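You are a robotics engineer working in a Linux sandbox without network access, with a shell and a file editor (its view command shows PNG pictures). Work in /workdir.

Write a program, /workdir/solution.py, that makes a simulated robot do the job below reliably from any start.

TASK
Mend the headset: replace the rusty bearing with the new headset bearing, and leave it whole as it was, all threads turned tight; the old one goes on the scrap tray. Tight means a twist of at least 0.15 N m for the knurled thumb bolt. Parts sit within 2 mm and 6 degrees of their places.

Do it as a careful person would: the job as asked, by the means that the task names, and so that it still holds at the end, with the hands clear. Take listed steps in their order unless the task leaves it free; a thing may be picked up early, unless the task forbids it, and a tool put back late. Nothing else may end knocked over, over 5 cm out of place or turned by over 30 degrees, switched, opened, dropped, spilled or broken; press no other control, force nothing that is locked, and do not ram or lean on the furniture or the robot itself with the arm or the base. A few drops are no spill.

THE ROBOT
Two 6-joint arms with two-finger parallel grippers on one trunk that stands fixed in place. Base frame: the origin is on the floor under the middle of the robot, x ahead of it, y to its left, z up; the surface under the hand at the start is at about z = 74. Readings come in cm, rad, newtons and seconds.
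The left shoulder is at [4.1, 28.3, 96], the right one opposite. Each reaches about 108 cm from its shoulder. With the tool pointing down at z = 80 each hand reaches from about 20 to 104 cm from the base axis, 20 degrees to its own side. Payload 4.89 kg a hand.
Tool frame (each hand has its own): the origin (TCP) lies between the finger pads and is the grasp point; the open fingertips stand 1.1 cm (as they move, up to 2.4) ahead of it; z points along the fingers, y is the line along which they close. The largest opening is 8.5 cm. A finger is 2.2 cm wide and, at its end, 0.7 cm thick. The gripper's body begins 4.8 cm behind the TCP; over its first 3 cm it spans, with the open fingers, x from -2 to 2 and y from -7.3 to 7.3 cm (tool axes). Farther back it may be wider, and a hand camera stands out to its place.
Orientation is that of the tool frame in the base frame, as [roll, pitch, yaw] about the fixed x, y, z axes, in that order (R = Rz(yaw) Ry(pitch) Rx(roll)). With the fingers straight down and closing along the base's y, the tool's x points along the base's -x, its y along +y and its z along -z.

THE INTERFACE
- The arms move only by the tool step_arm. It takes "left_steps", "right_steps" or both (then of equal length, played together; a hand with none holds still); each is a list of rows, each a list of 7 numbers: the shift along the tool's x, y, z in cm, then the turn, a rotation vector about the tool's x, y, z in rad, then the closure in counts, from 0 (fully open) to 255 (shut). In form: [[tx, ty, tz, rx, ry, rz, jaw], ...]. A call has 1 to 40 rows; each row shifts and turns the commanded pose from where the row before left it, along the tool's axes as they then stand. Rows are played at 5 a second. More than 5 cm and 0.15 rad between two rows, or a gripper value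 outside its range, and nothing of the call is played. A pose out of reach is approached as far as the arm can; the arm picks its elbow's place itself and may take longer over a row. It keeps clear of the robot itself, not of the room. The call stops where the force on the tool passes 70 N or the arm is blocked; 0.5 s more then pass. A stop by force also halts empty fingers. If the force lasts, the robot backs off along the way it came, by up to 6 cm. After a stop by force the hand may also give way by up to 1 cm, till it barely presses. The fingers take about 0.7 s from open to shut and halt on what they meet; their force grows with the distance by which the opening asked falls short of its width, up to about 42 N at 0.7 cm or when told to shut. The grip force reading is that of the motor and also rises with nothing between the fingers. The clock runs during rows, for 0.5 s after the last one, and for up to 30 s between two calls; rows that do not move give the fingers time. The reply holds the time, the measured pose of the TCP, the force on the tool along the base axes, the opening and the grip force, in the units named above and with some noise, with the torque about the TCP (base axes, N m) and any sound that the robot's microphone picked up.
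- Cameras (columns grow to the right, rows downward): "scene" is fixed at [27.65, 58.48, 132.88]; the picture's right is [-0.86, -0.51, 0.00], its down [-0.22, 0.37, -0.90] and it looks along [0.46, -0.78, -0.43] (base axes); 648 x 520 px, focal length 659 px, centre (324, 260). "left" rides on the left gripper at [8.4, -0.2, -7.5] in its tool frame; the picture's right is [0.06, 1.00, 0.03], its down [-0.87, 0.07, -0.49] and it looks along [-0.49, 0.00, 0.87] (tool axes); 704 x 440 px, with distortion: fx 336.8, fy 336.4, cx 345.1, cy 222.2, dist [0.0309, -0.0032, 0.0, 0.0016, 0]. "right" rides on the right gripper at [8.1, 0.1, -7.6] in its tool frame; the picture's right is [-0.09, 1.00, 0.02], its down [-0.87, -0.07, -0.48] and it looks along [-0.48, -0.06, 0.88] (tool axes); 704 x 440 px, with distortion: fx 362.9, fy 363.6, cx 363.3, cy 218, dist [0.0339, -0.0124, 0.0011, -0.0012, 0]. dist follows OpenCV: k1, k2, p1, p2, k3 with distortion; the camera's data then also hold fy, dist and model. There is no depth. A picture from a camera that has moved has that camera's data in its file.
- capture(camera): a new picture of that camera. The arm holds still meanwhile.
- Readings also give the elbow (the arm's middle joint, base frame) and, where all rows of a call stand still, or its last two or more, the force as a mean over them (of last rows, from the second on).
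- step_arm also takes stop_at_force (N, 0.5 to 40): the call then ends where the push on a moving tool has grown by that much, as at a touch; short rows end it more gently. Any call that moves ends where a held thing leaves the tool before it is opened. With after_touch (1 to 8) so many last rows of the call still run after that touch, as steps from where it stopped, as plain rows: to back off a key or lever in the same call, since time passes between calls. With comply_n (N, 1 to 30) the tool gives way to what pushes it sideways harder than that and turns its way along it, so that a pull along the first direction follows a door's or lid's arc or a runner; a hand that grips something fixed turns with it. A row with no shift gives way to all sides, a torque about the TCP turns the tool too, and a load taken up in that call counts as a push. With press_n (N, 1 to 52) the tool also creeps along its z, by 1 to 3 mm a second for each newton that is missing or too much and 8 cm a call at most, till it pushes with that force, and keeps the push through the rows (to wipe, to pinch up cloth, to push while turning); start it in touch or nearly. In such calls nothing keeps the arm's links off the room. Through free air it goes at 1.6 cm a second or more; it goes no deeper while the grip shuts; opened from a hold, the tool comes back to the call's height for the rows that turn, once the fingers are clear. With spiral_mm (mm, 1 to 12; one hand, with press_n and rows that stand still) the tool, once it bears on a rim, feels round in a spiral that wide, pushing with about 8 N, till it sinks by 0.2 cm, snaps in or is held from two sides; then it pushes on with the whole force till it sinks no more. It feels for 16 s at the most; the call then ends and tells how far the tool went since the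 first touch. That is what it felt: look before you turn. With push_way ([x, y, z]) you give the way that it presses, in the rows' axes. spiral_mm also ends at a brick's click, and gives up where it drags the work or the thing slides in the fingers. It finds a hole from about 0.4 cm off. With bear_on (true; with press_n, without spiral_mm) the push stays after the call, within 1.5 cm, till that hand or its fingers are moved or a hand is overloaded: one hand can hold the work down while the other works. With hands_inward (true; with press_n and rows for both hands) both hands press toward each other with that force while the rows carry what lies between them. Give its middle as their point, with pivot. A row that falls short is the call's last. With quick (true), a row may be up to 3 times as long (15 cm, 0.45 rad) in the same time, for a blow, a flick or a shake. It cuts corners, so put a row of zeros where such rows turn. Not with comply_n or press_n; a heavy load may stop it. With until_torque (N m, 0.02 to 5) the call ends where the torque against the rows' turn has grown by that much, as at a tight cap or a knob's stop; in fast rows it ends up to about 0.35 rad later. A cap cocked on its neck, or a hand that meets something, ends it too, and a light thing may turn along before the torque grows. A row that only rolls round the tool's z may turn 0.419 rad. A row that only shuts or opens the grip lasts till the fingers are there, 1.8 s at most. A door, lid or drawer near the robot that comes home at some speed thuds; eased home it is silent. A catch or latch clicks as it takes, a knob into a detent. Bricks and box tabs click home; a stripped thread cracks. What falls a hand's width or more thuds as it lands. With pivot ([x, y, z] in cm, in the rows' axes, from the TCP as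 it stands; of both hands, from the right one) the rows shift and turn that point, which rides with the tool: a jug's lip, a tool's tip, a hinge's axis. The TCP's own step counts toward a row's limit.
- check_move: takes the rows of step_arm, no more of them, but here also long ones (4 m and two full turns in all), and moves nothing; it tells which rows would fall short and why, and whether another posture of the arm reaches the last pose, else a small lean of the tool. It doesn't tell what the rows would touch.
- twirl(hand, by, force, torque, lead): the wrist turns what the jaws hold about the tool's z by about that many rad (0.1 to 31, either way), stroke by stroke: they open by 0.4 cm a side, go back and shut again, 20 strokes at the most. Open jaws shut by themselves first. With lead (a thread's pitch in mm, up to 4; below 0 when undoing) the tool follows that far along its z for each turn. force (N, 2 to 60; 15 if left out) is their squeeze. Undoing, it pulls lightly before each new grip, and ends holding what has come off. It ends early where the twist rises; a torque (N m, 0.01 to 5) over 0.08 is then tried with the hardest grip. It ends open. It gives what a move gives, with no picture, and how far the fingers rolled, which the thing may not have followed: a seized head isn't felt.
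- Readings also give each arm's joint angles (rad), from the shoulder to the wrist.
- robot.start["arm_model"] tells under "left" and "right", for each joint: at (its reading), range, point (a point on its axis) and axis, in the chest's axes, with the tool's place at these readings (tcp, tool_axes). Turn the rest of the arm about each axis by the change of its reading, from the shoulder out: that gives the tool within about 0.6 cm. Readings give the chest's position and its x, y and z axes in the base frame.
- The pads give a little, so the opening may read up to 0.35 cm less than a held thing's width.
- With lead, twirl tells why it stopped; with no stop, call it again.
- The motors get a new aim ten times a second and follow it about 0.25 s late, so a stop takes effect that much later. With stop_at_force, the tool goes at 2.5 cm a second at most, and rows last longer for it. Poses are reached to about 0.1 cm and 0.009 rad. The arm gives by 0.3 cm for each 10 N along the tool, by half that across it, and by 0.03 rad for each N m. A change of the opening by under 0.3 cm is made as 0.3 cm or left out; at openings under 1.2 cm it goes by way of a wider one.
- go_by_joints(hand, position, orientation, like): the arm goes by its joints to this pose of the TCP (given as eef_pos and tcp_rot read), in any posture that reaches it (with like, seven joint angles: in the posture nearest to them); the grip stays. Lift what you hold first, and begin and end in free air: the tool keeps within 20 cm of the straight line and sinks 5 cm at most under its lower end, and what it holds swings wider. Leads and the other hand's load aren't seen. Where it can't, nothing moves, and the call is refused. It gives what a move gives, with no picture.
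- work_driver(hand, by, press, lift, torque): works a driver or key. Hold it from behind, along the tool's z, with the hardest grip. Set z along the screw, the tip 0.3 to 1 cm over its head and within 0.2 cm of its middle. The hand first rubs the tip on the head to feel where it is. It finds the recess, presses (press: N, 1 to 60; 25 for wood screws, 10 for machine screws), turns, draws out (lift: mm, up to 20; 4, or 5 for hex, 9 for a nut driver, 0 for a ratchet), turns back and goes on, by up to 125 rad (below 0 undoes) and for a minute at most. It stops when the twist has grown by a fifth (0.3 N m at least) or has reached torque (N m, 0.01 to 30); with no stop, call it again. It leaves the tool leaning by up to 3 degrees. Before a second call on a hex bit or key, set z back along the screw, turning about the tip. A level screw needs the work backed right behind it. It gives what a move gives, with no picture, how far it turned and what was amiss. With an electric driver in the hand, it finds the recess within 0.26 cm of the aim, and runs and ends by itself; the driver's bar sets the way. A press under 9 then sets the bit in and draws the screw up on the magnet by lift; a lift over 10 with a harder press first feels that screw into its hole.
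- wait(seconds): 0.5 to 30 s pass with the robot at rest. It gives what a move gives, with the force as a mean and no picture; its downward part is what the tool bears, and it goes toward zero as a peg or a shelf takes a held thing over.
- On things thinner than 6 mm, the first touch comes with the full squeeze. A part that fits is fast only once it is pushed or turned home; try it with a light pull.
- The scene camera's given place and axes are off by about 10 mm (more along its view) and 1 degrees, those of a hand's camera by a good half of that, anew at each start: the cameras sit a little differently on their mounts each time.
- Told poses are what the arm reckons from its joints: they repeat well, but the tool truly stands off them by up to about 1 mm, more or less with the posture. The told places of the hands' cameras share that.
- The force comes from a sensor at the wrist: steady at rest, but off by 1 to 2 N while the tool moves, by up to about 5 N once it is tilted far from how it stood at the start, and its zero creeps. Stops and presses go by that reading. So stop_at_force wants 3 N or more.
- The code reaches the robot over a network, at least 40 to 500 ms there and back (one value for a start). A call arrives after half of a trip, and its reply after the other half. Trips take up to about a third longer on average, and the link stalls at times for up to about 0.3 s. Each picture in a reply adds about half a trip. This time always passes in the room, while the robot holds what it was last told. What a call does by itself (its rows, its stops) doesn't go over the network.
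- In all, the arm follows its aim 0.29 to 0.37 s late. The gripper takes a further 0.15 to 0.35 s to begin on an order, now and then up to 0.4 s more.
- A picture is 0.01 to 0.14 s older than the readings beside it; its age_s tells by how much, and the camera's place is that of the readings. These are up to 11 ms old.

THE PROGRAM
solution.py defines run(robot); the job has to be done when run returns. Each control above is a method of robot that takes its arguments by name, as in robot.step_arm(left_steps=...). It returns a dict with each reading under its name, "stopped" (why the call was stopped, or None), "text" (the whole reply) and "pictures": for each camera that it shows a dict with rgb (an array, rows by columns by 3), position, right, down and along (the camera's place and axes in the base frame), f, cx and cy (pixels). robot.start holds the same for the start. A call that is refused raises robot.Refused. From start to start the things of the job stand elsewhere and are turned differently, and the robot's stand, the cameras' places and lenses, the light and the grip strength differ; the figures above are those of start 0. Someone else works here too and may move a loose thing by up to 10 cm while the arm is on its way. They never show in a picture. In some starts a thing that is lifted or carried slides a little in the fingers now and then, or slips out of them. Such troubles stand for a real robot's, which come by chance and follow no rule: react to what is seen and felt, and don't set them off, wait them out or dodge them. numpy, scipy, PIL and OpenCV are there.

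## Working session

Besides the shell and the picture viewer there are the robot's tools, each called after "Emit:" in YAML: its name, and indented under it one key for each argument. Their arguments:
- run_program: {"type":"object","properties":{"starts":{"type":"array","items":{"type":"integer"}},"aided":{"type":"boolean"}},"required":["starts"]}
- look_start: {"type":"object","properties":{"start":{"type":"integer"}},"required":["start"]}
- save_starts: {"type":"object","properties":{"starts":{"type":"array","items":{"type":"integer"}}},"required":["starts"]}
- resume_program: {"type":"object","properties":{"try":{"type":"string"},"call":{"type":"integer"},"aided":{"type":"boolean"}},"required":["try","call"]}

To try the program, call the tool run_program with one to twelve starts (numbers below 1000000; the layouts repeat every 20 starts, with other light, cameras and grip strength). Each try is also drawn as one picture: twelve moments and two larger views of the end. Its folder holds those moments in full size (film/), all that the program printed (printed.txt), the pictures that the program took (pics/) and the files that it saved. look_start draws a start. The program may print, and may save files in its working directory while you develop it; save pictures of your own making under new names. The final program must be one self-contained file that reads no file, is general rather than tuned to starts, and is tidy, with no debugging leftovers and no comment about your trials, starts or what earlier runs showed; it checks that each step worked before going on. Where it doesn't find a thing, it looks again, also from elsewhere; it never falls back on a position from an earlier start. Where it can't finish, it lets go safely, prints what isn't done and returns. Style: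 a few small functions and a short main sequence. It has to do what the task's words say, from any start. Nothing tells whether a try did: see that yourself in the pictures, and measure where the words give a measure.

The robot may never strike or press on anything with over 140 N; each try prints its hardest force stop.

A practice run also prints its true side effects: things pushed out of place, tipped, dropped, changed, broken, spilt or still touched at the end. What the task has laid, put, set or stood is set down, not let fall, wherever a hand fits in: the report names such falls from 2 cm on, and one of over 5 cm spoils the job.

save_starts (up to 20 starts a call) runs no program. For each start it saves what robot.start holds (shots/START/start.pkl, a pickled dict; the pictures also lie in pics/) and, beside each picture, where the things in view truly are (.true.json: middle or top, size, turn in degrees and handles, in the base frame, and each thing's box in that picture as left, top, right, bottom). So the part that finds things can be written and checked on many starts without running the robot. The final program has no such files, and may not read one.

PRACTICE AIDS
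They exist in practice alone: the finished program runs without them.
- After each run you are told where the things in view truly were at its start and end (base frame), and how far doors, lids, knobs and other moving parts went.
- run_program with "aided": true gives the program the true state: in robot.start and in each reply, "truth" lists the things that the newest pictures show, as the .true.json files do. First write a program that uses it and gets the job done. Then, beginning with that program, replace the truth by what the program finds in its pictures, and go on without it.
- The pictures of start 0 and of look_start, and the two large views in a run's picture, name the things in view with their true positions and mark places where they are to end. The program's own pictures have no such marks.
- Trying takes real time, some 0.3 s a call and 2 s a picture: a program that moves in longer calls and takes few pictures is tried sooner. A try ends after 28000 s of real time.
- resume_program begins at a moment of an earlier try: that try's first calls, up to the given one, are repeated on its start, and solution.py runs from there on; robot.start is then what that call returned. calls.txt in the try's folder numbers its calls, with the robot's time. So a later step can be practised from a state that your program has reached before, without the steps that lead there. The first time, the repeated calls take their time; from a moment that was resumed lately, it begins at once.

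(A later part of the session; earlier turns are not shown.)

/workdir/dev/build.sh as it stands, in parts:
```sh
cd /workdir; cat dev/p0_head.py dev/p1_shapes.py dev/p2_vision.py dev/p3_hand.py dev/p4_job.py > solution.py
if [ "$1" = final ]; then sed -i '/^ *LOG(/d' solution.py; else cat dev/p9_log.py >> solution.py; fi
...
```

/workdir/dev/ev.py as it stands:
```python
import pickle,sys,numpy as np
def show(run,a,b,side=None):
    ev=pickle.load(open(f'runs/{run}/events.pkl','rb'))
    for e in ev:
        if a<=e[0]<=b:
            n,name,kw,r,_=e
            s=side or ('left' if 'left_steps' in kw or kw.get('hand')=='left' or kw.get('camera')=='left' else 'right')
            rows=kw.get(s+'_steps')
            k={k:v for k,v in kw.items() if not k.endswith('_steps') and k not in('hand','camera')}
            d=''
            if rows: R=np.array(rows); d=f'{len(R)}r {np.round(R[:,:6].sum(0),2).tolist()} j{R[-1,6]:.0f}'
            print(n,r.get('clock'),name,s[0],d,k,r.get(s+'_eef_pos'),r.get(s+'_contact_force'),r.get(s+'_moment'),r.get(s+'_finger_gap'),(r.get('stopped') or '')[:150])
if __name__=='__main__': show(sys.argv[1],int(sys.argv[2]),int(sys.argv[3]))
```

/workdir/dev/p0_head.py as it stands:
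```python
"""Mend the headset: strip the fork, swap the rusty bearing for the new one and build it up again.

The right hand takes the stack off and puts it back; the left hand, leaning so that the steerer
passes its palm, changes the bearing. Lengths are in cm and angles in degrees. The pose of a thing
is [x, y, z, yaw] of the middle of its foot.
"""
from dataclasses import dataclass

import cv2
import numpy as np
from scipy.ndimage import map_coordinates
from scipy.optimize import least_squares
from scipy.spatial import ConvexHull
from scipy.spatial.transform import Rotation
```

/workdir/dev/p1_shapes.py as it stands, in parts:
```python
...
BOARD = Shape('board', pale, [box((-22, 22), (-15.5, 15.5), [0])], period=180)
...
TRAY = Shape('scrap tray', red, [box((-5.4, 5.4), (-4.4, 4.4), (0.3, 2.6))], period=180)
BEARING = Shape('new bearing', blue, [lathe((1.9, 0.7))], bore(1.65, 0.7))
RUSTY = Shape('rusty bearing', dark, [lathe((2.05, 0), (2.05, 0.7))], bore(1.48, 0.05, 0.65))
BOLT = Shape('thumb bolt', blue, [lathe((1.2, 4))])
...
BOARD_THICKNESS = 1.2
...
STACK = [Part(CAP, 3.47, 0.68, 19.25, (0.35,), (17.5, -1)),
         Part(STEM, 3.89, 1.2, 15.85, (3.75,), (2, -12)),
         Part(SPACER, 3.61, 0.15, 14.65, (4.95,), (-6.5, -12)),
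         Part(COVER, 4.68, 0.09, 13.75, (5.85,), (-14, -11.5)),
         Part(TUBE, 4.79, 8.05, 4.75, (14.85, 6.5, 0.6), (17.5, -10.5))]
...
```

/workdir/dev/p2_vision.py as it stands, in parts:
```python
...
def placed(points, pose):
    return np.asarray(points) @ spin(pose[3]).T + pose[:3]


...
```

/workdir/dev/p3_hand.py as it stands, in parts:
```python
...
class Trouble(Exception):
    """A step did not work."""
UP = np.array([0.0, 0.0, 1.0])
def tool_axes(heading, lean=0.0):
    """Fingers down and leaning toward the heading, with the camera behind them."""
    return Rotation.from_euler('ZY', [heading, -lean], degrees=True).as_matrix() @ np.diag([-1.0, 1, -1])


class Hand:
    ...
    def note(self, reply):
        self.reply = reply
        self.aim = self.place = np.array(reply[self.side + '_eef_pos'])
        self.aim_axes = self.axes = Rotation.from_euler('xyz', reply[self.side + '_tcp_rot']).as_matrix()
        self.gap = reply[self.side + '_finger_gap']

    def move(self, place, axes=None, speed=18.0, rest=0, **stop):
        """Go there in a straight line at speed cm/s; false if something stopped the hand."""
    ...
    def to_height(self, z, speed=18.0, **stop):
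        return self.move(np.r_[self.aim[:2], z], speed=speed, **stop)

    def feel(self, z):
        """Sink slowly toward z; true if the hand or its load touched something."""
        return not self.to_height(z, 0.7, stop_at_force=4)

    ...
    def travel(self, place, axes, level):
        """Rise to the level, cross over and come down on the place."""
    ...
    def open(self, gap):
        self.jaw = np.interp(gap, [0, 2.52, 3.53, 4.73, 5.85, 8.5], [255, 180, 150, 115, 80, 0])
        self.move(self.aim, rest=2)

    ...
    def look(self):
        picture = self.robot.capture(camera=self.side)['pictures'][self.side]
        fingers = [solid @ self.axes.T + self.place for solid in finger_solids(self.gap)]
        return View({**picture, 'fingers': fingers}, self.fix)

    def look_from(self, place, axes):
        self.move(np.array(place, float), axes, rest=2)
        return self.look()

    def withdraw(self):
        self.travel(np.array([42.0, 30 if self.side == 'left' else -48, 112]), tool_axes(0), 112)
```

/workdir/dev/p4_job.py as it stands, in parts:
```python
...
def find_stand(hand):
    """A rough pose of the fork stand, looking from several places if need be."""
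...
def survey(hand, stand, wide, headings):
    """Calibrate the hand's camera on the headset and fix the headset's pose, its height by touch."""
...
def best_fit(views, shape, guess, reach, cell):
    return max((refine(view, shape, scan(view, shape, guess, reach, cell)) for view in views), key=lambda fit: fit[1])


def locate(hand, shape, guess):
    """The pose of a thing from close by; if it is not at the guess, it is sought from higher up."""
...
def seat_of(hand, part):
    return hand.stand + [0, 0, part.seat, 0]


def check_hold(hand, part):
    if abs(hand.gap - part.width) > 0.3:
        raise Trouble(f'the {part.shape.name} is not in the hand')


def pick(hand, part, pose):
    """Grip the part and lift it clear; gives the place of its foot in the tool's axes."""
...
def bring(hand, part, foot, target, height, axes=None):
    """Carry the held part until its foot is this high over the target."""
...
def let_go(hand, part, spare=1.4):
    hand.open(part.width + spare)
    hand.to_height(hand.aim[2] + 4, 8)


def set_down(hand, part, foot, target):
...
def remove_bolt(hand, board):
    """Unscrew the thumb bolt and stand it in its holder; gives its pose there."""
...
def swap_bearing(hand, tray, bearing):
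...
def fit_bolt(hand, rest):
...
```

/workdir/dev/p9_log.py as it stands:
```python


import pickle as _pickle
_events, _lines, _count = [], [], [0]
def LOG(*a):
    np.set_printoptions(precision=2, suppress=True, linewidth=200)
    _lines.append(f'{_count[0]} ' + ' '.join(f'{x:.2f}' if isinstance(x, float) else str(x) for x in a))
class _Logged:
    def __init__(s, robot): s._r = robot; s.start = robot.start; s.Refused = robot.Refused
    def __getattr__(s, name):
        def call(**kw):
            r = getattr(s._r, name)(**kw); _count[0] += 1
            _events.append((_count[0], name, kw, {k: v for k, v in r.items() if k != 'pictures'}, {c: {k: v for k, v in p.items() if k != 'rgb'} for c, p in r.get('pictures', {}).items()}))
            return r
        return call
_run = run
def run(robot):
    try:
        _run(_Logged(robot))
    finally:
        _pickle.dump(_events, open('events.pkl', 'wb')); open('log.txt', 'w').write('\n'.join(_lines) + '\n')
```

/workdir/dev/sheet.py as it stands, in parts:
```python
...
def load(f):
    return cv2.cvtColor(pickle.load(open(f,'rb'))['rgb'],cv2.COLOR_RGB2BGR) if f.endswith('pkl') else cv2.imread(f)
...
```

```bash
cd /workdir && cat > dev/tr.py <<'E'
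import pickle,sys,numpy as np
ev=pickle.load(open(f'runs/{sys.argv[1]}/events.pkl','rb'))
a,b=int(sys.argv[3]),int(sys.argv[4]); last=None; out=[]
for n,name,kw,r,_ in ev:
    if a<=n<=b and r.get('truth'):
        s=' | '.join(f"{t['name'][:12]} {t.get('centre')} y{t.get('yaw')} t{t.get('tilt')} z{t.get('foot_top_z')}" for key in sys.argv[2].split(',') for t in r['truth'] if key in t.get('name',''))
        if s!=last: out.append(f'{n} {s}')
        last=s
print('\n'.join(out[:40]))
E
python3 dev/tr.py 007_start41 "tube,headset bearing" 255 266; python3 dev/ev.py 007_start41 259 264;  python3 dev/tr.py 007_start54 "tube,headset bearing" 278 287; python3 dev/ev.py 007_start54 279 284; python3 dev/tr.py 007_start42 "tube" 243 260; python3 dev/ev.py 007_start42 245 247
```

```text
255 head tube [52.4, -21.7, 100.4] y-77.0 t0 z[95.9, 104.9] | headset bear [52.8, -23.3, 80.9] y90.0 t0 z[80.6, 81.3]
256 head tube [52.4, -21.6, 99.5] y-77.0 t0 z[95.0, 104.0] | headset bear [52.8, -23.3, 80.9] y90.0 t0 z[80.6, 81.3]
257 head tube [52.5, -21.7, 92.2] y-77.0 t0 z[87.6, 96.7] | headset bear [52.8, -23.3, 80.9] y90.0 t0 z[80.6, 81.3]
258 head tube [52.5, -21.7, 91.1] y-77.0 t0 z[86.6, 95.6] | headset bear [52.8, -23.3, 80.9] y90.0 t0 z[80.6, 81.3]
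259 head tube [52.5, -21.7, 86.1] y-77.0 t0 z[81.6, 90.7] | headset bear [52.8, -23.3, 80.9] y90.0 t0 z[80.6, 81.3]
260 head tube [52.5, -21.7, 85.6] y-77.0 t0 z[81.1, 90.1] | headset bear [52.8, -23.3, 80.9] y90.0 t0 z[80.6, 81.3]
262 head tube [52.5, -21.7, 86.2] y-77.0 t0 z[81.7, 90.7] | headset bear [52.8, -23.3, 81.5] y90.0 t0 z[81.1, 81.9]
263 head tube [52.5, -21.7, 86.2] y-77.0 t1 z[81.7, 90.7] | headset bear [52.9, -23.3, 81.5] y90.0 t0 z[81.1, 81.9]
264 head tube [52.5, -21.7, 85.6] y-77.0 t1 z[81.1, 90.2] | headset bear [52.9, -23.3, 80.9] y90.0 t1 z[80.6, 81.3]
265 head tube [52.5, -21.7, 86.2] y-77.0 t1 z[81.6, 90.7] | headset bear [52.9, -23.3, 81.5] y90.0 t0 z[81.1, 81.9]
266 head tube [52.5, -21.7, 86.2] y-77.0 t1 z[81.7, 90.8] | headset bear [52.9, -23.3, 81.5] y90.0 t0 z[81.2, 81.9]
259 570.2 step_arm r 10r [0.0, 0.0, 4.89, 0.0, 0.0, 0.0] j255 {'stop_at_force': 8} [52.86, -23.36, 91.75] [0.0, 0.0, -1.9] [0.0, 0.0, -0.01] 4.81 
260 572.2 step_arm r 7r [0.0, 0.0, 0.93, 0.0, 0.0, 0.0] j255 {'stop_at_force': 4} [52.85, -23.39, 91.24] [0.3, 0.4, -2.2] [-0.06, 0.04, -0.03] 4.81 stopped in row 7 (right hand): the force on the tool changed by as much as was asked; the commanded pose now lies on the row's line, as far along as t
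261 573.3 step_arm r 3r [0.0, 0.0, 0.42, 0.0, 0.0, 0.0] j255 {'stop_at_force': 4} [52.83, -23.37, 91.25] [-0.2, 0.2, -2.5] [-0.03, -0.02, -0.02] 4.81 stopped in row 3 (right hand): the force on the tool changed by as much as was asked; the commanded pose now lies on the row's line, as far along as t
262 574.2 step_arm r 1r [0.0, 0.0, -0.6, 0.0, 0.0, 0.0] j255 {} [52.86, -23.37, 91.81] [0.0, 0.2, -2.9] [-0.04, -0.02, -0.02] 4.81 
263 575.0 step_arm r 1r [0.0, 0.0, 0.0, 0.01, 0.0, 0.0] j255 {} [52.83, -23.38, 91.83] [-0.7, -0.2, -2.3] [-0.03, 0.09, -0.03] 4.81 
264 577.0 step_arm r 8r [-0.0, 0.01, 1.01, 0.0, 0.0, 0.0] j255 {'stop_at_force': 4} [52.78, -23.37, 91.26] [-0.5, -0.1, -2.0] [-0.01, 0.0, -0.02] 4.81 stopped in row 7 (right hand): the force on the tool changed by as much as was asked; the commanded pose now lies on the row's line, as far along as t
278 head tube [54.4, -22.7, 90.3] y-103.0 t2 z[85.7, 94.9] | headset bear [54.0, -24.2, 80.1] y84.0 t0 z[79.7, 80.4]
279 head tube [54.4, -22.7, 85.4] y-103.0 t2 z[80.8, 90.0] | headset bear [54.0, -24.2, 80.1] y84.0 t0 z[79.7, 80.4]
280 head tube [54.4, -22.7, 84.9] y-103.0 t2 z[80.3, 89.6] | headset bear [54.0, -24.2, 80.1] y84.0 t0 z[79.7, 80.4]
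282 head tube [54.4, -22.7, 85.5] y-103.0 t2 z[80.9, 90.1] | headset bear [54.0, -24.2, 80.1] y84.0 t0 z[79.7, 80.4]
283 head tube [54.5, -22.7, 85.6] y-103.0 t2 z[80.9, 90.2] | headset bear [54.0, -24.2, 80.1] y84.0 t0 z[79.7, 80.4]
284 head tube [54.5, -22.7, 84.9] y-103.0 t2 z[80.3, 89.6] | headset bear [54.0, -24.2, 80.1] y84.0 t0 z[79.7, 80.4]
285 head tube [54.5, -22.7, 85.5] y-103.0 t2 z[80.9, 90.1] | headset bear [54.0, -24.2, 80.1] y84.0 t0 z[79.7, 80.4]
286 head tube [54.5, -22.7, 85.5] y-103.0 t1 z[81.0, 90.1] | headset bear [54.0, -24.2, 80.1] y84.0 t0 z[79.7, 80.4]
287 head tube [54.5, -22.7, 84.9] y-103.0 t1 z[80.4, 89.5] | headset bear [54.0, -24.2, 80.1] y84.0 t0 z[79.7, 80.4]
279 612.9 step_arm r 10r [0.0, 0.0, 4.95, 0.0, 0.0, 0.0] j255 {'stop_at_force': 8} [54.04, -24.41, 91.03] [0.1, 0.4, -1.4] [-0.06, 0.04, 0.03] 4.79 
280 614.8 step_arm r 8r [0.0, 0.0, 1.04, 0.0, 0.0, 0.0] j255 {'stop_at_force': 4} [54.04, -24.41, 90.6] [0.1, 0.0, -1.6] [-0.02, 0.03, 0.04] 4.79 stopped in row 7 (right hand): the force on the tool changed by as much as was asked; the commanded pose now lies on the row's line, as far along as t
281 616.0 step_arm r 5r [0.0, 0.0, 0.61, 0.0, 0.0, 0.0] j255 {'stop_at_force': 4} [54.04, -24.41, 90.6] [-0.1, 0.3, -1.4] [-0.04, 0.01, 0.04] 4.79 stopped in row 3 (right hand): the force on the tool changed by as much as was asked; the commanded pose now lies on the row's line, as far along as t
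282 617.0 step_arm r 1r [0.0, 0.0, -0.6, 0.0, 0.0, 0.0] j255 {} [54.04, -24.4, 91.17] [0.3, 0.4, -2.0] [-0.07, 0.05, 0.01] 4.79 
283 618.0 step_arm r 1r [0.0, 0.0, 0.0, 0.01, -0.0, 0.0] j255 {} [54.01, -24.4, 91.19] [0.1, 0.0, -1.8] [0.02, 0.03, 0.01] 4.79 
284 620.2 step_arm r 9r [0.0, 0.02, 1.2, 0.0, 0.0, 0.0] j255 {'stop_at_force': 4} [54.04, -24.38, 90.58] [0.2, 0.4, -1.5] [-0.03, 0.04, 0.03] 4.79 stopped in row 8 (right hand): the force on the tool changed by as much as was asked; the commanded pose now lies on the row's line, as far along as t
243 head tube [64.5, -8.0, 99.9] y-91.0 t0 z[95.4, 104.4]
244 head tube [64.6, -8.0, 99.0] y-91.0 t0 z[94.5, 103.5]
245 head tube [64.6, -8.0, 91.6] y-91.0 t0 z[87.1, 96.1]
246 head tube [64.6, -8.1, 91.1] y-91.0 t2 z[86.5, 95.7]
247 head tube [64.6, -8.2, 91.1] y-91.0 t2 z[86.5, 95.8]
248 head tube [64.5, -8.1, 91.7] y-91.0 t2 z[87.0, 96.4]
249 head tube [64.7, -8.2, 91.7] y-91.0 t3 z[87.0, 96.4]
250 head tube [64.7, -8.1, 91.7] y-91.0 t3 z[87.0, 96.4]
251 head tube [64.7, -8.1, 91.4] y-91.0 t3 z[86.8, 96.1]
252 head tube [64.7, -8.1, 91.3] y-91.0 t3 z[86.6, 96.0]
253 head tube [64.7, -8.2, 91.2] y-91.0 t3 z[86.5, 95.9]
254 head tube [64.7, -8.1, 91.6] y-91.0 t2 z[87.0, 96.3]
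255 head tube [64.7, -8.1, 91.7] y-91.0 t2 z[87.0, 96.3]
256 head tube [64.7, -8.1, 91.6] y-91.0 t3 z[86.9, 96.3]
257 head tube [64.6, -8.1, 91.4] y-91.0 t3 z[86.7, 96.2]
258 head tube [64.6, -8.1, 91.1] y-91.0 t4 z[86.4, 95.9]
260 head tube [64.6, -8.1, 91.6] y-91.0 t3 z[86.9, 96.3]
245 630.0 step_arm r 15r [0.0, 0.0, 7.36, 0.0, 0.0, 0.0] j255 {'stop_at_force': 8} [64.61, -9.71, 97.1] [-0.8, 0.0, -2.7] [-0.04, -0.11, 0.01] 4.79 
246 632.1 step_arm r 7r [0.0, 0.0, 0.94, 0.0, 0.0, 0.0] j255 {'stop_at_force': 4} [64.59, -9.79, 96.66] [-1.5, -2.1, -2.2] [-0.06, -0.08, 0.02] 4.79 stopped in row 7 (right hand): the force on the tool changed by as much as was asked; the commanded pose now lies on the row's line, as far along as t
247 633.5 step_arm r 4r [0.0, 0.0, 0.5, 0.0, 0.0, 0.0] j255 {'stop_at_force': 4} [64.59, -9.75, 96.69] [-0.8, 0.1, -3.2] [-0.05, -0.11, 0.02] 4.79 stopped in row 4 (right hand): the force on the tool changed by as much as was asked; the commanded pose now lies on the row's line, as far along as t
```

```bash
cd /workdir && python3 -c "
import pickle
ev=pickle.load(open('runs/007_start50/events.pkl','rb'))
for e in ev:
    if e[0] in (39,41): print(e[0],[l for l in e[3]['text'].split('\n') if not l.startswith(('chest','truth'))][-16:])
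" | cut -c1-1500; python3 dev/ev.py 007_start50 28 35
```

```text
39 ['left_contact_force: [0.1, 0.3, -0.6]', 'left_moment: [-0.05, 0.04, 0.0]', 'left_finger_gap: 5.96', 'left_grasp_force: 0.1', 'left_joint angles: [0.529, 1.051, 0.0, 0.044, 1.098, 1.571, -0.084]', 'left_elbow: [37.52, 22.79, 117.08]', 'right_eef_pos: [72.35, -19.11, 101.76]', 'right_tcp_rot: [3.14, 0.004, -1.297]', 'right_contact_force: [0.3, 0.0, 0.5]', 'right_moment: [0.0, 0.03, 0.02]', 'right_finger_gap: 6.01', 'right_grasp_force: 0.1', 'right_joint angles: [0.14, 0.501, 0.0, 1.257, 1.756, 1.569, -1.705]', 'right_elbow: [26.1, -38.48, 133.3]', 'right hand out of reach, approached as far as the arm can: row 4 (row 4: the arm would meet the other arm; short by 2.6 cm and 0.0 rad)', "right joints allow a turn about the tool's z of: [4.712, -1.222]"]
41 ['left_contact_force: [-0.2, 0.3, -0.2]', 'left_moment: [-0.07, 0.01, 0.0]', 'left_finger_gap: 5.96', 'left_grasp_force: 0.0', 'left_joint angles: [0.529, 1.051, 0.0, 0.044, 1.098, 1.571, -0.084]', 'left_elbow: [37.52, 22.79, 117.08]', 'right_eef_pos: [72.36, -19.13, 101.76]', 'right_tcp_rot: [3.14, 0.004, -1.297]', 'right_contact_force: [0.2, -0.1, 0.5]', 'right_moment: [0.01, 0.01, 0.02]', 'right_finger_gap: 4.0', 'right_grasp_force: 0.1', 'right_joint angles: [0.138, 0.501, 0.0, 1.257, 1.756, 1.567, -1.705]', 'right_elbow: [26.1, -38.48, 133.3]', 'right hand out of reach, approached as far as the arm can: row 1 (row 1: the arm would meet the other arm; short by 0.4 cm and 0.0 rad)', "right joints allow a turn about the tool's z of: [4.712, -1.222]"]
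28 None capture l  {} None None None None 
29 64.7 step_arm l 3r [0.0, 0.0, 0.0, 0.0, 0.0, 0.0] j255 {} [70.03, -10.81, 106.87] [-0.2, 0.7, -0.2] [-0.1, -0.01, -0.01] 0.0 
30 66.2 step_arm l 2r [-0.02, -0.06, 4.07, 0.0, 0.0, 0.0] j255 {} [69.96, -10.89, 102.75] [0.0, -0.4, 0.3] [0.04, 0.04, 0.01] 0.0 
31 71.8 step_arm l 36r [0.0, 0.0, 4.93, 0.0, 0.0, 0.0] j255 {'stop_at_force': 4} [69.97, -10.88, 100.17] [0.3, 0.6, -0.4] [-0.12, 0.05, 0.03] 0.0 stopped in row 23 (left hand): the force on the tool changed by as much as was asked; the commanded pose now lies on the row's line, as far along as t
32 73.3 step_arm l 1r [0.0, 0.0, -3.0, 0.0, 0.0, 0.0] j255 {} [69.97, -10.87, 103.15] [0.3, 0.3, 0.3] [-0.05, 0.06, -0.01] 0.0 
33 75.8 step_arm l 3r [0.0, 0.0, 0.0, 0.0, 0.0, 0.0] j75 {} [69.98, -10.87, 103.15] [-0.1, 0.1, 0.0] [-0.02, -0.01, -0.01] 5.96 
34 78.1 step_arm l 3r [0.0, 0.0, -8.83, 0.0, 0.0, 0.0] j75 {} [69.94, -10.82, 110.92] [-0.5, 0.2, 0.1] [-0.02, -0.07, 0.0] 5.96 
35 83.0 step_arm r 14r [-31.34, -10.68, 10.65, 0.0, 0.0, -1.85] j75 {} [74.92, -28.71, 101.22] [-0.1, 0.0, -0.1] [-0.01, -0.01, 0.0] 6.01 
```

```bash
cd /workdir && python3 dev/ev.py 007_start54 245 253 | cut -c1-150;  python3 dev/ev.py 007_start41 201 208 | cut -c1-150; python3 dev/ev.py 007_start42 238 245 | cut -c1-150; python3 dev/ev.py 007_start47 232 240 | cut -c1-150
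```

```text
245 570.3 step_arm r 2r [0.0, 0.0, 1.7, 0.0, 0.0, 0.0] j255 {} [54.0, -24.14, 106.15] [0.2, 0.1, -1.6] [-0.04, 0.05, 0.04] 4.79 
246 None capture r  {} None None None None 
247 571.5 step_arm r 1r [0.03, 0.02, 0.45, 0.0, 0.0, 0.0] j255 {'stop_at_force': 6} [53.94, -24.2, 105.69] [-0.3, 0.4, -1.7] [-0.06, -0.03, 0.03] 4.79
248 572.5 step_arm r 1r [0.03, -0.15, 0.25, 0.0, 0.0, 0.0] j255 {'stop_at_force': 6} [54.09, -24.22, 105.41] [0.1, 0.3, -1.6] [-0.04, 0.01, 0.02] 4.79
249 573.5 step_arm r 1r [0.05, 0.0, 0.12, 0.0, 0.0, 0.0] j255 {'stop_at_force': 6} [54.07, -24.19, 105.35] [0.2, 0.3, -1.5] [-0.05, 0.04, 0.03] 4.79 
250 574.5 step_arm r 1r [0.07, -0.03, 0.21, 0.0, 0.0, 0.0] j255 {'stop_at_force': 6} [54.11, -24.37, 105.09] [0.0, 0.1, -1.3] [-0.03, 0.01, 0.03] 4.79
251 576.6 step_arm r 7r [0.0, 0.0, 0.85, 0.0, 0.0, 0.0] j255 {'stop_at_force': 4} [54.13, -24.37, 104.31] [0.2, 0.3, -1.8] [-0.06, 0.04, 0.03] 4.79 
252 580.4 step_arm r 15r [0.0, 0.0, 7.42, 0.0, 0.0, 0.0] j255 {'stop_at_force': 8} [54.12, -24.36, 96.97] [0.0, 0.2, -1.1] [-0.04, 0.01, 0.03] 4.79 
253 582.6 step_arm r 8r [0.0, 0.0, 1.08, 0.0, 0.0, 0.0] j255 {'stop_at_force': 4} [54.06, -24.38, 96.37] [0.2, 0.0, -2.2] [-0.02, 0.05, 0.02] 4.79 sto
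201 487.9 step_arm l 2r [1.05, 0.0, 1.34, 0.0, 0.0, 0.0] j255 {} [52.68, -23.21, 99.22] [-0.5, -0.4, 1.7] [0.15, 0.14, 0.04] 4.08 
202 None capture l  {} None None None None 
203 488.9 step_arm l 1r [0.27, -0.0, 0.36, 0.0, 0.0, 0.0] j255 {'stop_at_force': 6} [52.7, -23.2, 98.69] [-0.7, -0.1, 1.3] [0.1, 0.09, 0.04] 4.08 
204 489.7 step_arm l 1r [0.18, -0.09, -0.06, 0.0, 0.0, 0.0] j255 {'stop_at_force': 6} [52.48, -23.29, 98.68] [0.1, 0.4, 1.3] [0.06, 0.18, -0.05] 4.08 
205 490.6 step_arm l 1r [0.15, 0.07, 0.15, 0.0, 0.0, 0.0] j255 {'stop_at_force': 6} [52.52, -23.19, 98.48] [-0.4, -0.3, 1.6] [0.13, 0.15, 0.05] 4.08 
206 491.4 step_arm l 1r [0.09, -0.03, 0.13, 0.0, 0.0, 0.0] j255 {'stop_at_force': 6} [52.49, -23.28, 98.3] [-0.2, 0.2, 1.0] [0.06, 0.15, -0.01] 4.08 
207 493.2 step_arm l 7r [0.54, 0.0, 0.69, 0.0, 0.0, 0.0] j255 {'stop_at_force': 4} [52.44, -23.23, 97.91] [-1.0, -0.8, 1.6] [0.2, 0.12, 0.09] 4.08 sto
208 494.6 step_arm l 4r [0.3, 0.0, 0.38, 0.0, 0.0, 0.0] j255 {'stop_at_force': 4} [52.41, -23.2, 97.84] [0.2, -0.6, 0.7] [0.14, 0.15, 0.05] 4.08 stopp
238 619.3 step_arm r 2r [0.0, 0.0, 1.7, 0.0, 0.0, 0.0] j255 {} [64.74, -9.67, 106.5] [-0.5, 0.1, -2.6] [-0.05, -0.07, 0.04] 4.79 
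239 None capture r  {} None None None None 
240 620.7 step_arm r 1r [-0.0, 0.04, 0.45, 0.0, 0.0, 0.0] j255 {'stop_at_force': 6} [64.72, -9.68, 106.01] [-0.5, -0.2, -3.1] [-0.01, -0.07, 0.02] 4.7
241 621.8 step_arm r 1r [0.03, 0.12, 0.3, 0.0, 0.0, 0.0] j255 {'stop_at_force': 6} [64.61, -9.75, 105.76] [-0.7, -0.5, -3.2] [0.03, -0.09, 0.01] 4.79 
242 622.8 step_arm r 1r [-0.05, 0.01, 0.2, 0.0, 0.0, 0.0] j255 {'stop_at_force': 6} [64.6, -9.66, 105.55] [-1.1, -0.1, -2.8] [-0.03, -0.15, 0.01] 4.79
243 623.9 step_arm r 1r [0.04, 0.0, 0.14, 0.0, 0.0, 0.0] j255 {'stop_at_force': 6} [64.56, -9.7, 105.41] [-0.7, -0.4, -3.3] [0.01, -0.09, 0.01] 4.79 
244 626.1 step_arm r 7r [0.0, 0.0, 0.9, 0.0, 0.0, 0.0] j255 {'stop_at_force': 4} [64.59, -9.71, 104.52] [-0.2, -0.3, -3.1] [0.02, -0.02, 0.02] 4.79 
245 630.0 step_arm r 15r [0.0, 0.0, 7.36, 0.0, 0.0, 0.0] j255 {'stop_at_force': 8} [64.61, -9.71, 97.1] [-0.8, 0.0, -2.7] [-0.04, -0.11, 0.01] 4.79 
232 592.2 step_arm r 2r [0.0, 0.0, 1.7, 0.0, 0.0, 0.0] j255 {} [59.76, -10.18, 105.68] [0.1, -0.3, -1.5] [0.0, 0.03, 0.03] 4.81 
233 None capture r  {} None None None None 
234 593.6 step_arm r 1r [-0.04, 0.02, 0.45, 0.0, 0.0, 0.0] j255 {'stop_at_force': 6} [59.76, -10.19, 105.2] [-0.2, 0.4, -1.4] [-0.12, -0.02, 0.03] 4.8
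235 594.7 step_arm r 1r [-0.08, 0.05, 0.07, 0.0, 0.0, 0.0] j255 {'stop_at_force': 6} [59.67, -10.13, 105.14] [-0.4, 0.5, -1.3] [-0.14, -0.06, 0.03] 4.
236 595.7 step_arm r 1r [0.02, -0.01, 0.16, 0.0, 0.0, 0.0] j255 {'stop_at_force': 6} [59.7, -10.13, 104.98] [-0.7, 0.7, -1.4] [-0.15, -0.11, 0.02] 4.8
237 596.8 step_arm r 1r [0.0, 0.02, 0.15, 0.0, 0.0, 0.0] j255 {'stop_at_force': 6} [59.7, -10.14, 104.79] [-0.1, 0.8, -1.0] [-0.17, -0.02, 0.03] 4.81 
238 599.0 step_arm r 7r [0.0, 0.0, 0.86, 0.0, 0.0, 0.0] j255 {'stop_at_force': 4} [59.63, -10.1, 103.97] [0.3, 0.3, -1.1] [-0.11, 0.05, 0.03] 4.81 
239 602.9 step_arm r 15r [0.0, 0.0, 7.39, 0.0, 0.0, 0.0] j255 {'stop_at_force': 8} [59.69, -10.16, 96.63] [0.0, 0.7, -1.7] [-0.16, -0.01, 0.03] 4.81 
240 605.4 step_arm r 8r [0.0, 0.0, 1.05, 0.0, 0.0, 0.0] j255 {'stop_at_force': 4} [59.69, -10.24, 95.7] [2.1, -1.7, -0.7] [-0.14, -0.02, 0.01] 4.81 
```

```bash
cd /workdir && cat dev/vis.py dev/sheet.py; ls runs/007_start54/pics/*.png | xargs -n1 basename | tr '\n' ' '; python3 -c "
import pickle,json
s=pickle.load(open('shots/0/start.pkl','rb')); print(json.dumps(s['arm_model'])[:2500])"
```

```text
import pickle,glob,sys
exec(''.join(open('/workdir/dev/'+f).read() for f in ('p0_head.py','p1_shapes.py','p2_vision.py')))
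from sheet import sheet
np.set_printoptions(precision=2,suppress=True,linewidth=170)
Z=np.zeros(6)
def P(f,gap=8.5):
    p=pickle.load(open(f,'rb'))
    if isinstance(p,dict) and 'rot' in p and 'fingers' not in p: p['fingers']=[Rotation.from_euler('xyz',p['rot']).apply(s)+p['tcp'] for s in finger_solids(gap)]
    return p
def draw(view,items,crop=None,k=3,label=''):
    im=cv2.resize(view.picture['rgb'][...,::-1],None,fx=k,fy=k,interpolation=cv2.INTER_CUBIC)
    for s,p in items:
        pts,_=outline(view,s,p); uv=view.project(placed(pts,p))
        for u in uv: cv2.circle(im,tuple(np.round((u+.5)*k-.5).astype(int)),1,(0,255,0),-1)
    if crop:
        c=((uv.min(0)+uv.max(0))/2*k) if len(uv) else np.array([350,220])*k; im=cv2.getRectSubPix(im,(int(crop*k),int(crop*k)),tuple(map(float,c)))
    cv2.putText(im,label,(3,14),0,.5,(0,255,255),1)
    return im
import sys,cv2,numpy as np,pickle
def load(f):
    return cv2.cvtColor(pickle.load(open(f,'rb'))['rgb'],cv2.COLOR_RGB2BGR) if f.endswith('pkl') else cv2.imread(f)
def sheet(ims,cols,out='tmp/a.jpg',scale=1):
    h=max(i.shape[0] for i in ims);w=max(i.shape[1] for i in ims)
    rows=-(-len(ims)//cols);m=np.zeros((rows*h,cols*w,3),np.uint8)
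    for k,i in enumerate(ims): m[k//cols*h:k//cols*h+i.shape[0],k%cols*w:k%cols*w+i.shape[1]]=i
    cv2.imwrite(out,cv2.resize(m,None,fx=scale,fy=scale,interpolation=cv2.INTER_AREA if scale<1 else cv2.INTER_CUBIC),[cv2.IMWRITE_JPEG_QUALITY,92])
if __name__=='__main__':
    sheet([load(f) for f in sys.argv[3:]],int(sys.argv[1]),scale=float(sys.argv[2]))
000_left.png 000_right.png 000_scene.png 005_right.png 007_right.png 009_right.png 012_right.png 014_right.png 028_left.png 030_left.png 033_left.png 035_left.png 050_right.png 071_right.png 106_right.png 109_right.png 112_right.png 126_right.png 129_right.png 133_right.png 146_right.png 150_right.png 153_right.png 167_right.png 170_right.png 173_right.png 187_right.png 190_right.png 193_right.png 203_left.png 213_left.png 216_left.png 219_left.png 228_left.png 236_left.png 239_left.png 242_left.png 254_left.png 260_right.png 269_right.png 272_right.png 275_right.png {"left": {"at": [0.13631, -0.02461, 0.00017, 1.44688, 1.42489, 1.56992, 0.13806], "range": [[-2.96706, 2.96706], [-1.65806, 1.95477], [0.0, 0.0], [0.03491, 2.86234], [-1.15192, 4.76475], [-2.96706, 2.96706], [-3.05433, 3.05433]], "point": [[6.0, 42.0, 0.0], [4.13, 28.33, 0.0], [4.13, 28.33, 0.0], [4.87, 41.45, 42.49], [43.28, 36.18, 48.28], [41.55, 23.6, 48.28], [51.49, 22.23, 38.31]], "axis": [[0.0, 0.0, -1.0], [0.1359, 0.9907, 0.0], [0.0, 0.0, 0.0], [0.1359, 0.9907, 0.0], [-0.1359, -0.9907, 0.0], [0.9907, -0.1359, 0.0026], [-0.0024, 0.0013, 1.0]], "slides": [false, false, false, false, false, false, false], "tcp": [51.52, 22.21, 24.11], "tool_axes": [[-1.0, -0.0017, -0.0024], [-0.0017, 1.0, -0.0013], [0.0024, -0.0013, -1.0]]}, "right": {"at": [0.00436, -0.159, 0.0, 1.66208, 1.50308, 1.57062, 0.00436], "range": [[-2.96706, 2.96706], [-1.65806, 1.95477], [0.0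, 0.0], [0.03491, 2.86234], [-1.15192, 4.76475], [-2.96706, 2.96706], [-3.05433, 3.05433]], "point": [[6.0, -42.0, 0.0], [5.94, -28.2, 0.0], [5.94, -28.2, 0.0], [-0.74, -41.33, 41.96], [38.37, -41.16, 44.62], [38.32, -28.46, 44.62], [48.32, -28.42, 34.62]], "axis": [[0.0, 0.0, 1.0], [-0.0043, 1.0, 0.0], [0.0, 0.0, 0.0], [-0.0043, 1.0, 0.0], [0.0043, -1.0, 0.0], [-1.0, -0.0043, -0.0001], [0.0001, 0.0002, -1.0]], "slides": [false, false, false, false, false, false, false], "tcp": [48.32, -28.41, 20.42], "tool_axes": [[-1.0, 0.0, -0.0001], [0.0, 1.0, 0.0002], [0.0001, 0.0002, -1.0]]}}
```

```bash
cd /workdir && grep -l "spiral\|press_n\|comply" runs/*/calls.txt dev/*.py; ls dev runs; head -c 600 runs/007_start42/calls.txt; python3 - <<'E'
import json,glob
for s in range(20):
    for f in glob.glob(f'shots/{s}/pics/*scene*.true.json'):
        t=json.load(open(f)); t=t if isinstance(t,list) else t.get('things',t)
        if s==0: print([ {k:v for k,v in x.items() if k in('name','size','tilt','fixed','loose')} for x in t])
        print(s,[(x.get('tilt'),x.get('yaw')) for x in t if 'bearing' in x['name'] or 'tube' in x['name']],end='; ')
E
```

```text
dev:
base.py
build.sh
cam.py
e1.py
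e2.py
e3.py
e4.py
e5.py
ev.py
p0_head.py
p1_shapes.py
p2_vision.py
p3_hand.py
p4_job.py
p9_log.py
sheet.py
tr.py
vis.py

runs:
002_start0
003_start0
004_start0
005_start0
006_start21
006_start22
006_start24
006_start27
006_start30
006_start31
006_start32
006_start34
006_start35
006_start37
006_start38
006_start39
007_start40
007_start41
007_start42
007_start47
007_start50
007_start52
007_start54
007_start58
1 1.8 s step_arm
2 3.1 s step_arm
3 5.3 s step_arm
4 5.5 s capture
5 7.7 s step_arm
6 7.8 s capture
7 9.8 s step_arm
8 10.0 s capture
9 15.1 s step_arm
10 15.3 s capture
11 18.6 s step_arm
12 18.8 s capture
13 21.6 s step_arm
14 22.9 s step_arm
15 27.6 s step_arm
16 28.9 s step_arm
17 31.1 s step_arm
18 33.1 s step_arm
19 36.5 s step_arm
20 37.8 s step_arm
21 41.3 s step_arm
22 41.4 s capture
23 43.8 s step_arm
24 44.0 s capture
25 49.1 s step_arm
26 49.3 s capture
27 52.7 s step_arm
28 53.0 s capture
29 55.6 s step_arm
30 56.8 s step_arm
31 61.7 s step_arm
32 62.9 s step_arm
33 65.2 s step_ar[{'name': 'headset bearing', 'size': [4.1, 4.1, 0.7], 'tilt': 0}, {'name': 'head tube', 'size': [8.1, 4.8, 9.0], 'tilt': 0}, {'name': 'bearing cover', 'size': [4.7, 4.7, 0.9], 'tilt': 0}, {'name': 'headset spacer', 'size': [3.6, 3.6, 1.2], 'tilt': 0}, {'name': 'handlebar stem', 'size': [9.7, 4.0, 4.0], 'tilt': 0}, {'name': 'top cap', 'size': [3.5, 3.5, 1.1], 'tilt': 0}, {'name': 'knurled thumb bolt', 'size': [2.5, 2.5, 4.0], 'tilt': 0}, {'name': 'scrap tray', 'size': [11.0, 9.0, 2.6], 'tilt': 0}]
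0 [(0, 86.0), (0, -105.0), (0, -105.0)]; 1 [(0, 89.0), (0, -77.0), (0, -77.0)]; 2 [(0, 95.0), (0, -91.0), (0, -91.0)]; 3 [(0, 95.0), (0, -85.0), (0, -85.0)]; 4 [(0, 88.0), (0, -109.0), (0, -109.0)]; 5 [(0, 87.0), (0, -79.0), (0, -79.0)]; 6 [(0, 93.0), (0, -92.0), (0, -92.0)]; 7 [(0, 90.0), (0, -64.0), (0, -64.0)]; 8 [(0, 91.0), (0, -97.0), (0, -97.0)]; 9 [(0, 90.0), (0, -106.0), (0, -106.0)]; 10 [(0, 88.0), (0, -74.0), (0, -74.0)]; 11 [(0, 97.0), (0, -66.0), (0, -66.0)]; 12 [(0, 94.0), (0, -93.0), (0, -93.0)]; 13 [(0, 94.0), (0, -106.0), (0, -106.0)]; 14 [(0, 85.0), (0, -104.0), (0, -104.0)]; 15 [(0, 94.0), (0, -84.0), (0, -84.0)]; 16 [(0, 92.0), (0, -103.0), (0, -103.0)]; 17 [(0, 93.0), (0, -71.0), (0, -71.0)]; 18 [(0, 85.0), (0, -88.0), (0, -88.0)]; 19 [(0, 84.0), (0, -87.0), (0, -87.0)]; 
```

```bash
cd /workdir && d=runs/007_start54/pics; python3 dev/sheet.py 3 0.7 $d/106_right.png $d/109_right.png $d/129_right.png $d/150_right.png $d/170_right.png $d/187_right.png $d/269_right.png $d/275_right.png $d/242_left.png
```

```text
(no output)
```

View /workdir/tmp/a.jpg

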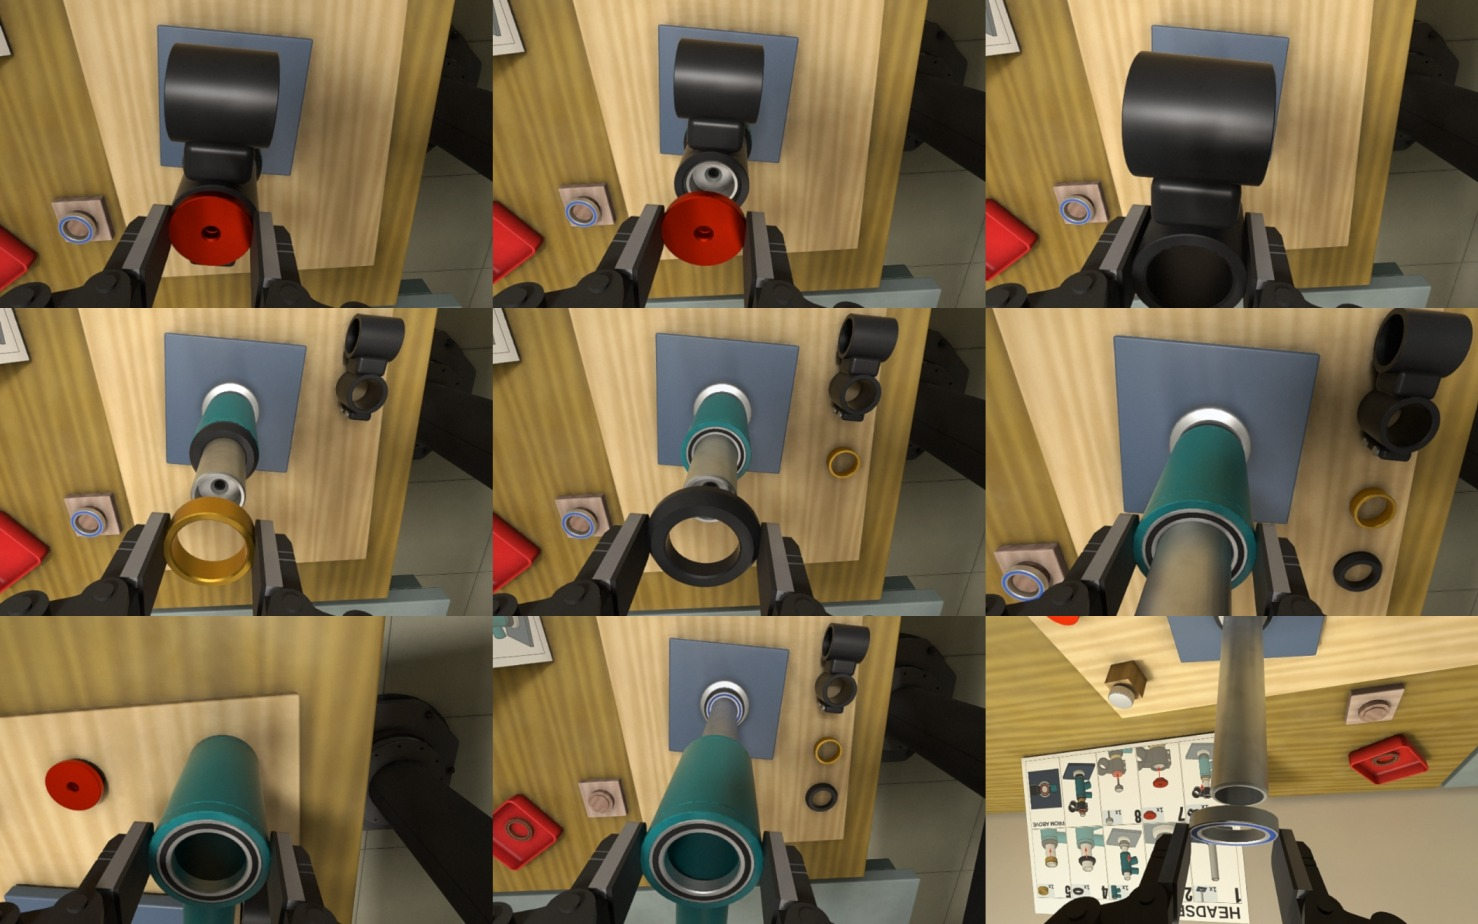

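```bash
cd /workdir && python3 - <<'E'
s=open('dev/p3_hand.py').read()
s=s.replace("""        self.travel(np.array([42.0, 30 if self.side == 'left' else -48, 112]), tool_axes(0), 112)""","""        self.to_height(max(self.aim[2], 103))
        self.move(np.array([42.0, 30 if self.side == 'left' else -48, 112]), tool_axes(0))""")
open('dev/p3_hand.py','w').write(s)
E
cat > dev/x1.py <<'E'

TRUE = {'top cap': 'top cap', 'stem': 'handlebar stem', 'spacer': 'headset spacer', 'bearing cover': 'bearing cover', 'head tube': 'head tube', 'new bearing': 'headset bearing', 'rusty bearing': 'rusty', 'thumb bolt': 'knurled'}
def truth(hand, part):
    return [(t.get('centre'), t.get('yaw'), t.get('tilt')) for t in hand.reply.get('truth', []) if t['name'].startswith(TRUE[part.shape.name])]
def extra(hand):
    return [l[:260] for l in hand.reply['text'].split('\n') if not l.startswith(('chest', 'truth', 'left_', 'right_', 'clock')) and 'joints allow' not in l]
RNG = np.random.default_rng()
MODE = ['spiral']
def press(hand, force, rows=3, **kw):
    hand.note(hand.robot.step_arm(**{hand.side + '_steps': [[0] * 6 + [hand.jaw]] * rows}, press_n=force, push_way=(-UP @ hand.aim_axes).tolist(), **kw))

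def insert(hand, part, foot, target, ledges, slack=0.15, off=None, strict=True):
    def where(): return hand.place + hand.axes @ foot - target[:3]
    def height(): return where()[2]
    def log(tag): LOG(tag, part.shape.name, where(), hand.reply[hand.side + '_contact_force'], hand.gap, truth(hand, part), hand.reply['clock'])
    def sink(to, slow):
        z = hand.aim[2] - height() + to
        return not hand.feel(z) if slow else hand.to_height(z, 2.5, stop_at_force=8)
    a = RNG.uniform(0, 6.3); off = (off or 0) * np.array([np.cos(a), np.sin(a), 0])
    bring(hand, part, foot, target[:3] + off, ledges[0] + 0.6)
    LOG('TRIAL', part.shape.name, MODE[0], off)
    for ledge in ledges:
        if height() > ledge + 0.8: sink(ledge + 0.4, False)
        if height() < ledge - 0.5: continue
        sink(max(ledge - 0.6, -0.3), True); log(f'touch {ledge}')
        for mode in (MODE[0], 'spiral'):
            if height() < max(ledge - 0.4, slack): break
            if mode == 'spiral':
                press(hand, 10, spiral_mm=4)
            else:
                hand.to_height(hand.aim[2] - 1.0, 0.35, comply_n=1.5, stop_at_force=14)
            log(mode); LOG('   ', extra(hand))
        check_hold(hand, part)
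        if height() > max(ledge - 0.4, 0.7):
            hand.look()
            if strict: raise Trouble('stuck ' + part.shape.name)
            hand.to_height(hand.aim[2] - height() + ledges[0] + 2.5, 5)
            return False
    if height() > 0.8: sink(0.5, False)
    sink(-0.3, True); log('seat')
    for f in (10, 20, 30, 45):
        if height() < slack - 0.07: break
        press(hand, f, 10); log(f'press {f}')
    return True

def mend(left, right):
    v = int(sum(right.place) * 100 + sum(left.place) * 100 + right.robot.start['pictures']['left']['rgb'].sum()) % 3
    MODE[0] = 'comply' if v == 2 else 'spiral'
    left.withdraw()
    views = survey(right, find_stand(right), [(-4, -4, -12)], (0, 150, 75))
    right.heading = right.stand[3] + 180
    board, share = best_fit(views[:1], BOARD, np.r_[right.stand[:3], -90], 8, 0.5)
    right.withdraw()
    views = survey(left, right.stand, [(6, 14, 0)], (40, -110, -35))
    left.heading = -22
    tray = best_fit(views[:1], TRAY, left.stand + [30, 15, -BOARD_THICKNESS, 0], 25, 0.3)[0]
    bearing = best_fit(views[:1], BEARING, left.stand + [19, 14, 0.8, 0], 15, 0.08)[0]
    left.withdraw()
    bolt = remove_bolt(right, board)
    parked = {}
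    for part in STACK:
        foot = pick(right, part, seat_of(right, part))
        for off in (0.14, 0.25):
            if not insert(right, part, foot, seat_of(right, part), part.ledges, off=off, strict=False): break
            let_go(right, part)
            foot = pick(right, part, seat_of(right, part))
        parked[part] = set_down(right, part, foot, placed([*part.slot, 0], board))
    right.withdraw()
    swap_bearing(left, tray, bearing)
    left.withdraw()
    for part in reversed(STACK):
        for k in range(2):
            try:
                foot = pick(right, part, locate(right, part.shape, parked[part])); break
            except Trouble as t:
                LOG('retry', t); right.open(6); right.to_height(right.aim[2] + 8)
                if k: raise
        insert(right, part, foot, seat_of(right, part), part.ledges)
        let_go(right, part)
        right.look_from(right.stand[:3] + 27 * UP, None)
    fit_bolt(right, bolt)
    right.withdraw()
E
cat dev/p0_head.py dev/p1_shapes.py dev/p2_vision.py dev/p3_hand.py dev/p4_job.py dev/x1.py dev/p9_log.py > solution.py; python3 -c "import solution"; cp solution.py dev/sol_x1.py
cat > solution.py <<'E'
def run(robot):
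    z=[[0]*6+[255]]*2
    for kw in (dict(right_steps=z,press_n=3,push_way=[0,0,1],spiral_mm=4), dict(right_steps=[[0,0,0.05,0,0,0,255]]*3,comply_n=1.5,stop_at_force=14), dict(right_steps=z,press_n=3,push_way=[0,0,1]),dict(right_steps=[[0.05,0,0,0,0,0,255]]*3,press_n=3,stop_at_force=4),dict(right_steps=z,press_n=3,comply_n=2)):
        try:
            r=robot.step_arm(**kw); print(r['clock'],r['right_eef_pos'],[l for l in r['text'].split('\n') if not l.startswith(('chest','truth','left_','right_','clock')) and 'joints allow' not in l],[k for k in r if not k.startswith(('chest','left_','right_'))])
        except robot.Refused as e: print('refused',e)
E
```

```text
(no output)
```

Emit:
run_program:
  starts: [0]
  aided: true

```text
start 0: the program ran to its end; ended at 19 s after 5 calls; force stops 0; side effects: none; picture: runs/008_start0/film.png
truly, at the start (base frame, cm): headset bearing middle [82.9, 2.2, 76.4], turned 86.0 degrees; head tube middle [63.3, -5.4, 84.5], turned -105.0 degrees; bearing cover middle [62.9, -7.0, 89.4], turned -105.0 degrees; headset spacer middle [62.9, -7.0, 90.5], turned -105.0 degrees; handlebar stem middle [62.4, -9.1, 93.1], turned -105.0 degrees; top cap middle [62.9, -7.0, 95.0], turned -105.0 degrees; knurled thumb bolt middle [62.9, -7.0, 95.2], turned -105.0 degrees; scrap tray middle [95.1, 8.4, 75.3], turned -115.0 degrees
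truly, at the end (base frame, cm): headset bearing middle [82.9, 2.2, 76.4], turned 86.0 degrees; head tube middle [63.3, -5.4, 84.5], turned -105.0 degrees; bearing cover middle [62.9, -7.0, 89.4], turned -105.0 degrees; headset spacer middle [62.9, -7.0, 90.5], turned -105.0 degrees; handlebar stem middle [62.4, -9.1, 93.1], turned -105.0 degrees; top cap middle [62.9, -7.0, 95.0], turned -105.0 degrees; knurled thumb bolt middle [62.9, -7.0, 95.2], turned -105.0 degrees; scrap tray middle [95.1, 8.4, 75.3], turned -115.0 degrees; fork stand middle [62.9, -7.0, 85.0], turned -105.0 degrees; headset board middle [61.8, -8.0, 76.1], turned -89.0 degrees
13.7 [48.32, -28.41, 109.96] [] ['stopped', 'text', 'clock', "right joints allow a turn about the tool's z of", 'truth', 'pictures']
15.2 [48.33, -28.42, 109.79] [] ['stopped', 'text', 'clock', "right joints allow a turn about the tool's z of", 'truth', 'pictures']
16.4 [48.31, -28.4, 109.62] [] ['stopped', 'text', 'clock', "right joints allow a turn about the tool's z of", 'truth', 'pictures']
17.8 [48.2, -28.38, 109.38] [] ['stopped', 'text', 'clock', "right joints allow a turn about the tool's z of", 'truth', 'pictures']
19.1 [48.2, -28.36, 109.15] [] ['stopped', 'text', 'clock', "right joints allow a turn about the tool's z of", 'truth', 'pictures']
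```

```bash
cd /workdir && cp dev/sol_x1.py solution.py
```

```text
(no output)
```

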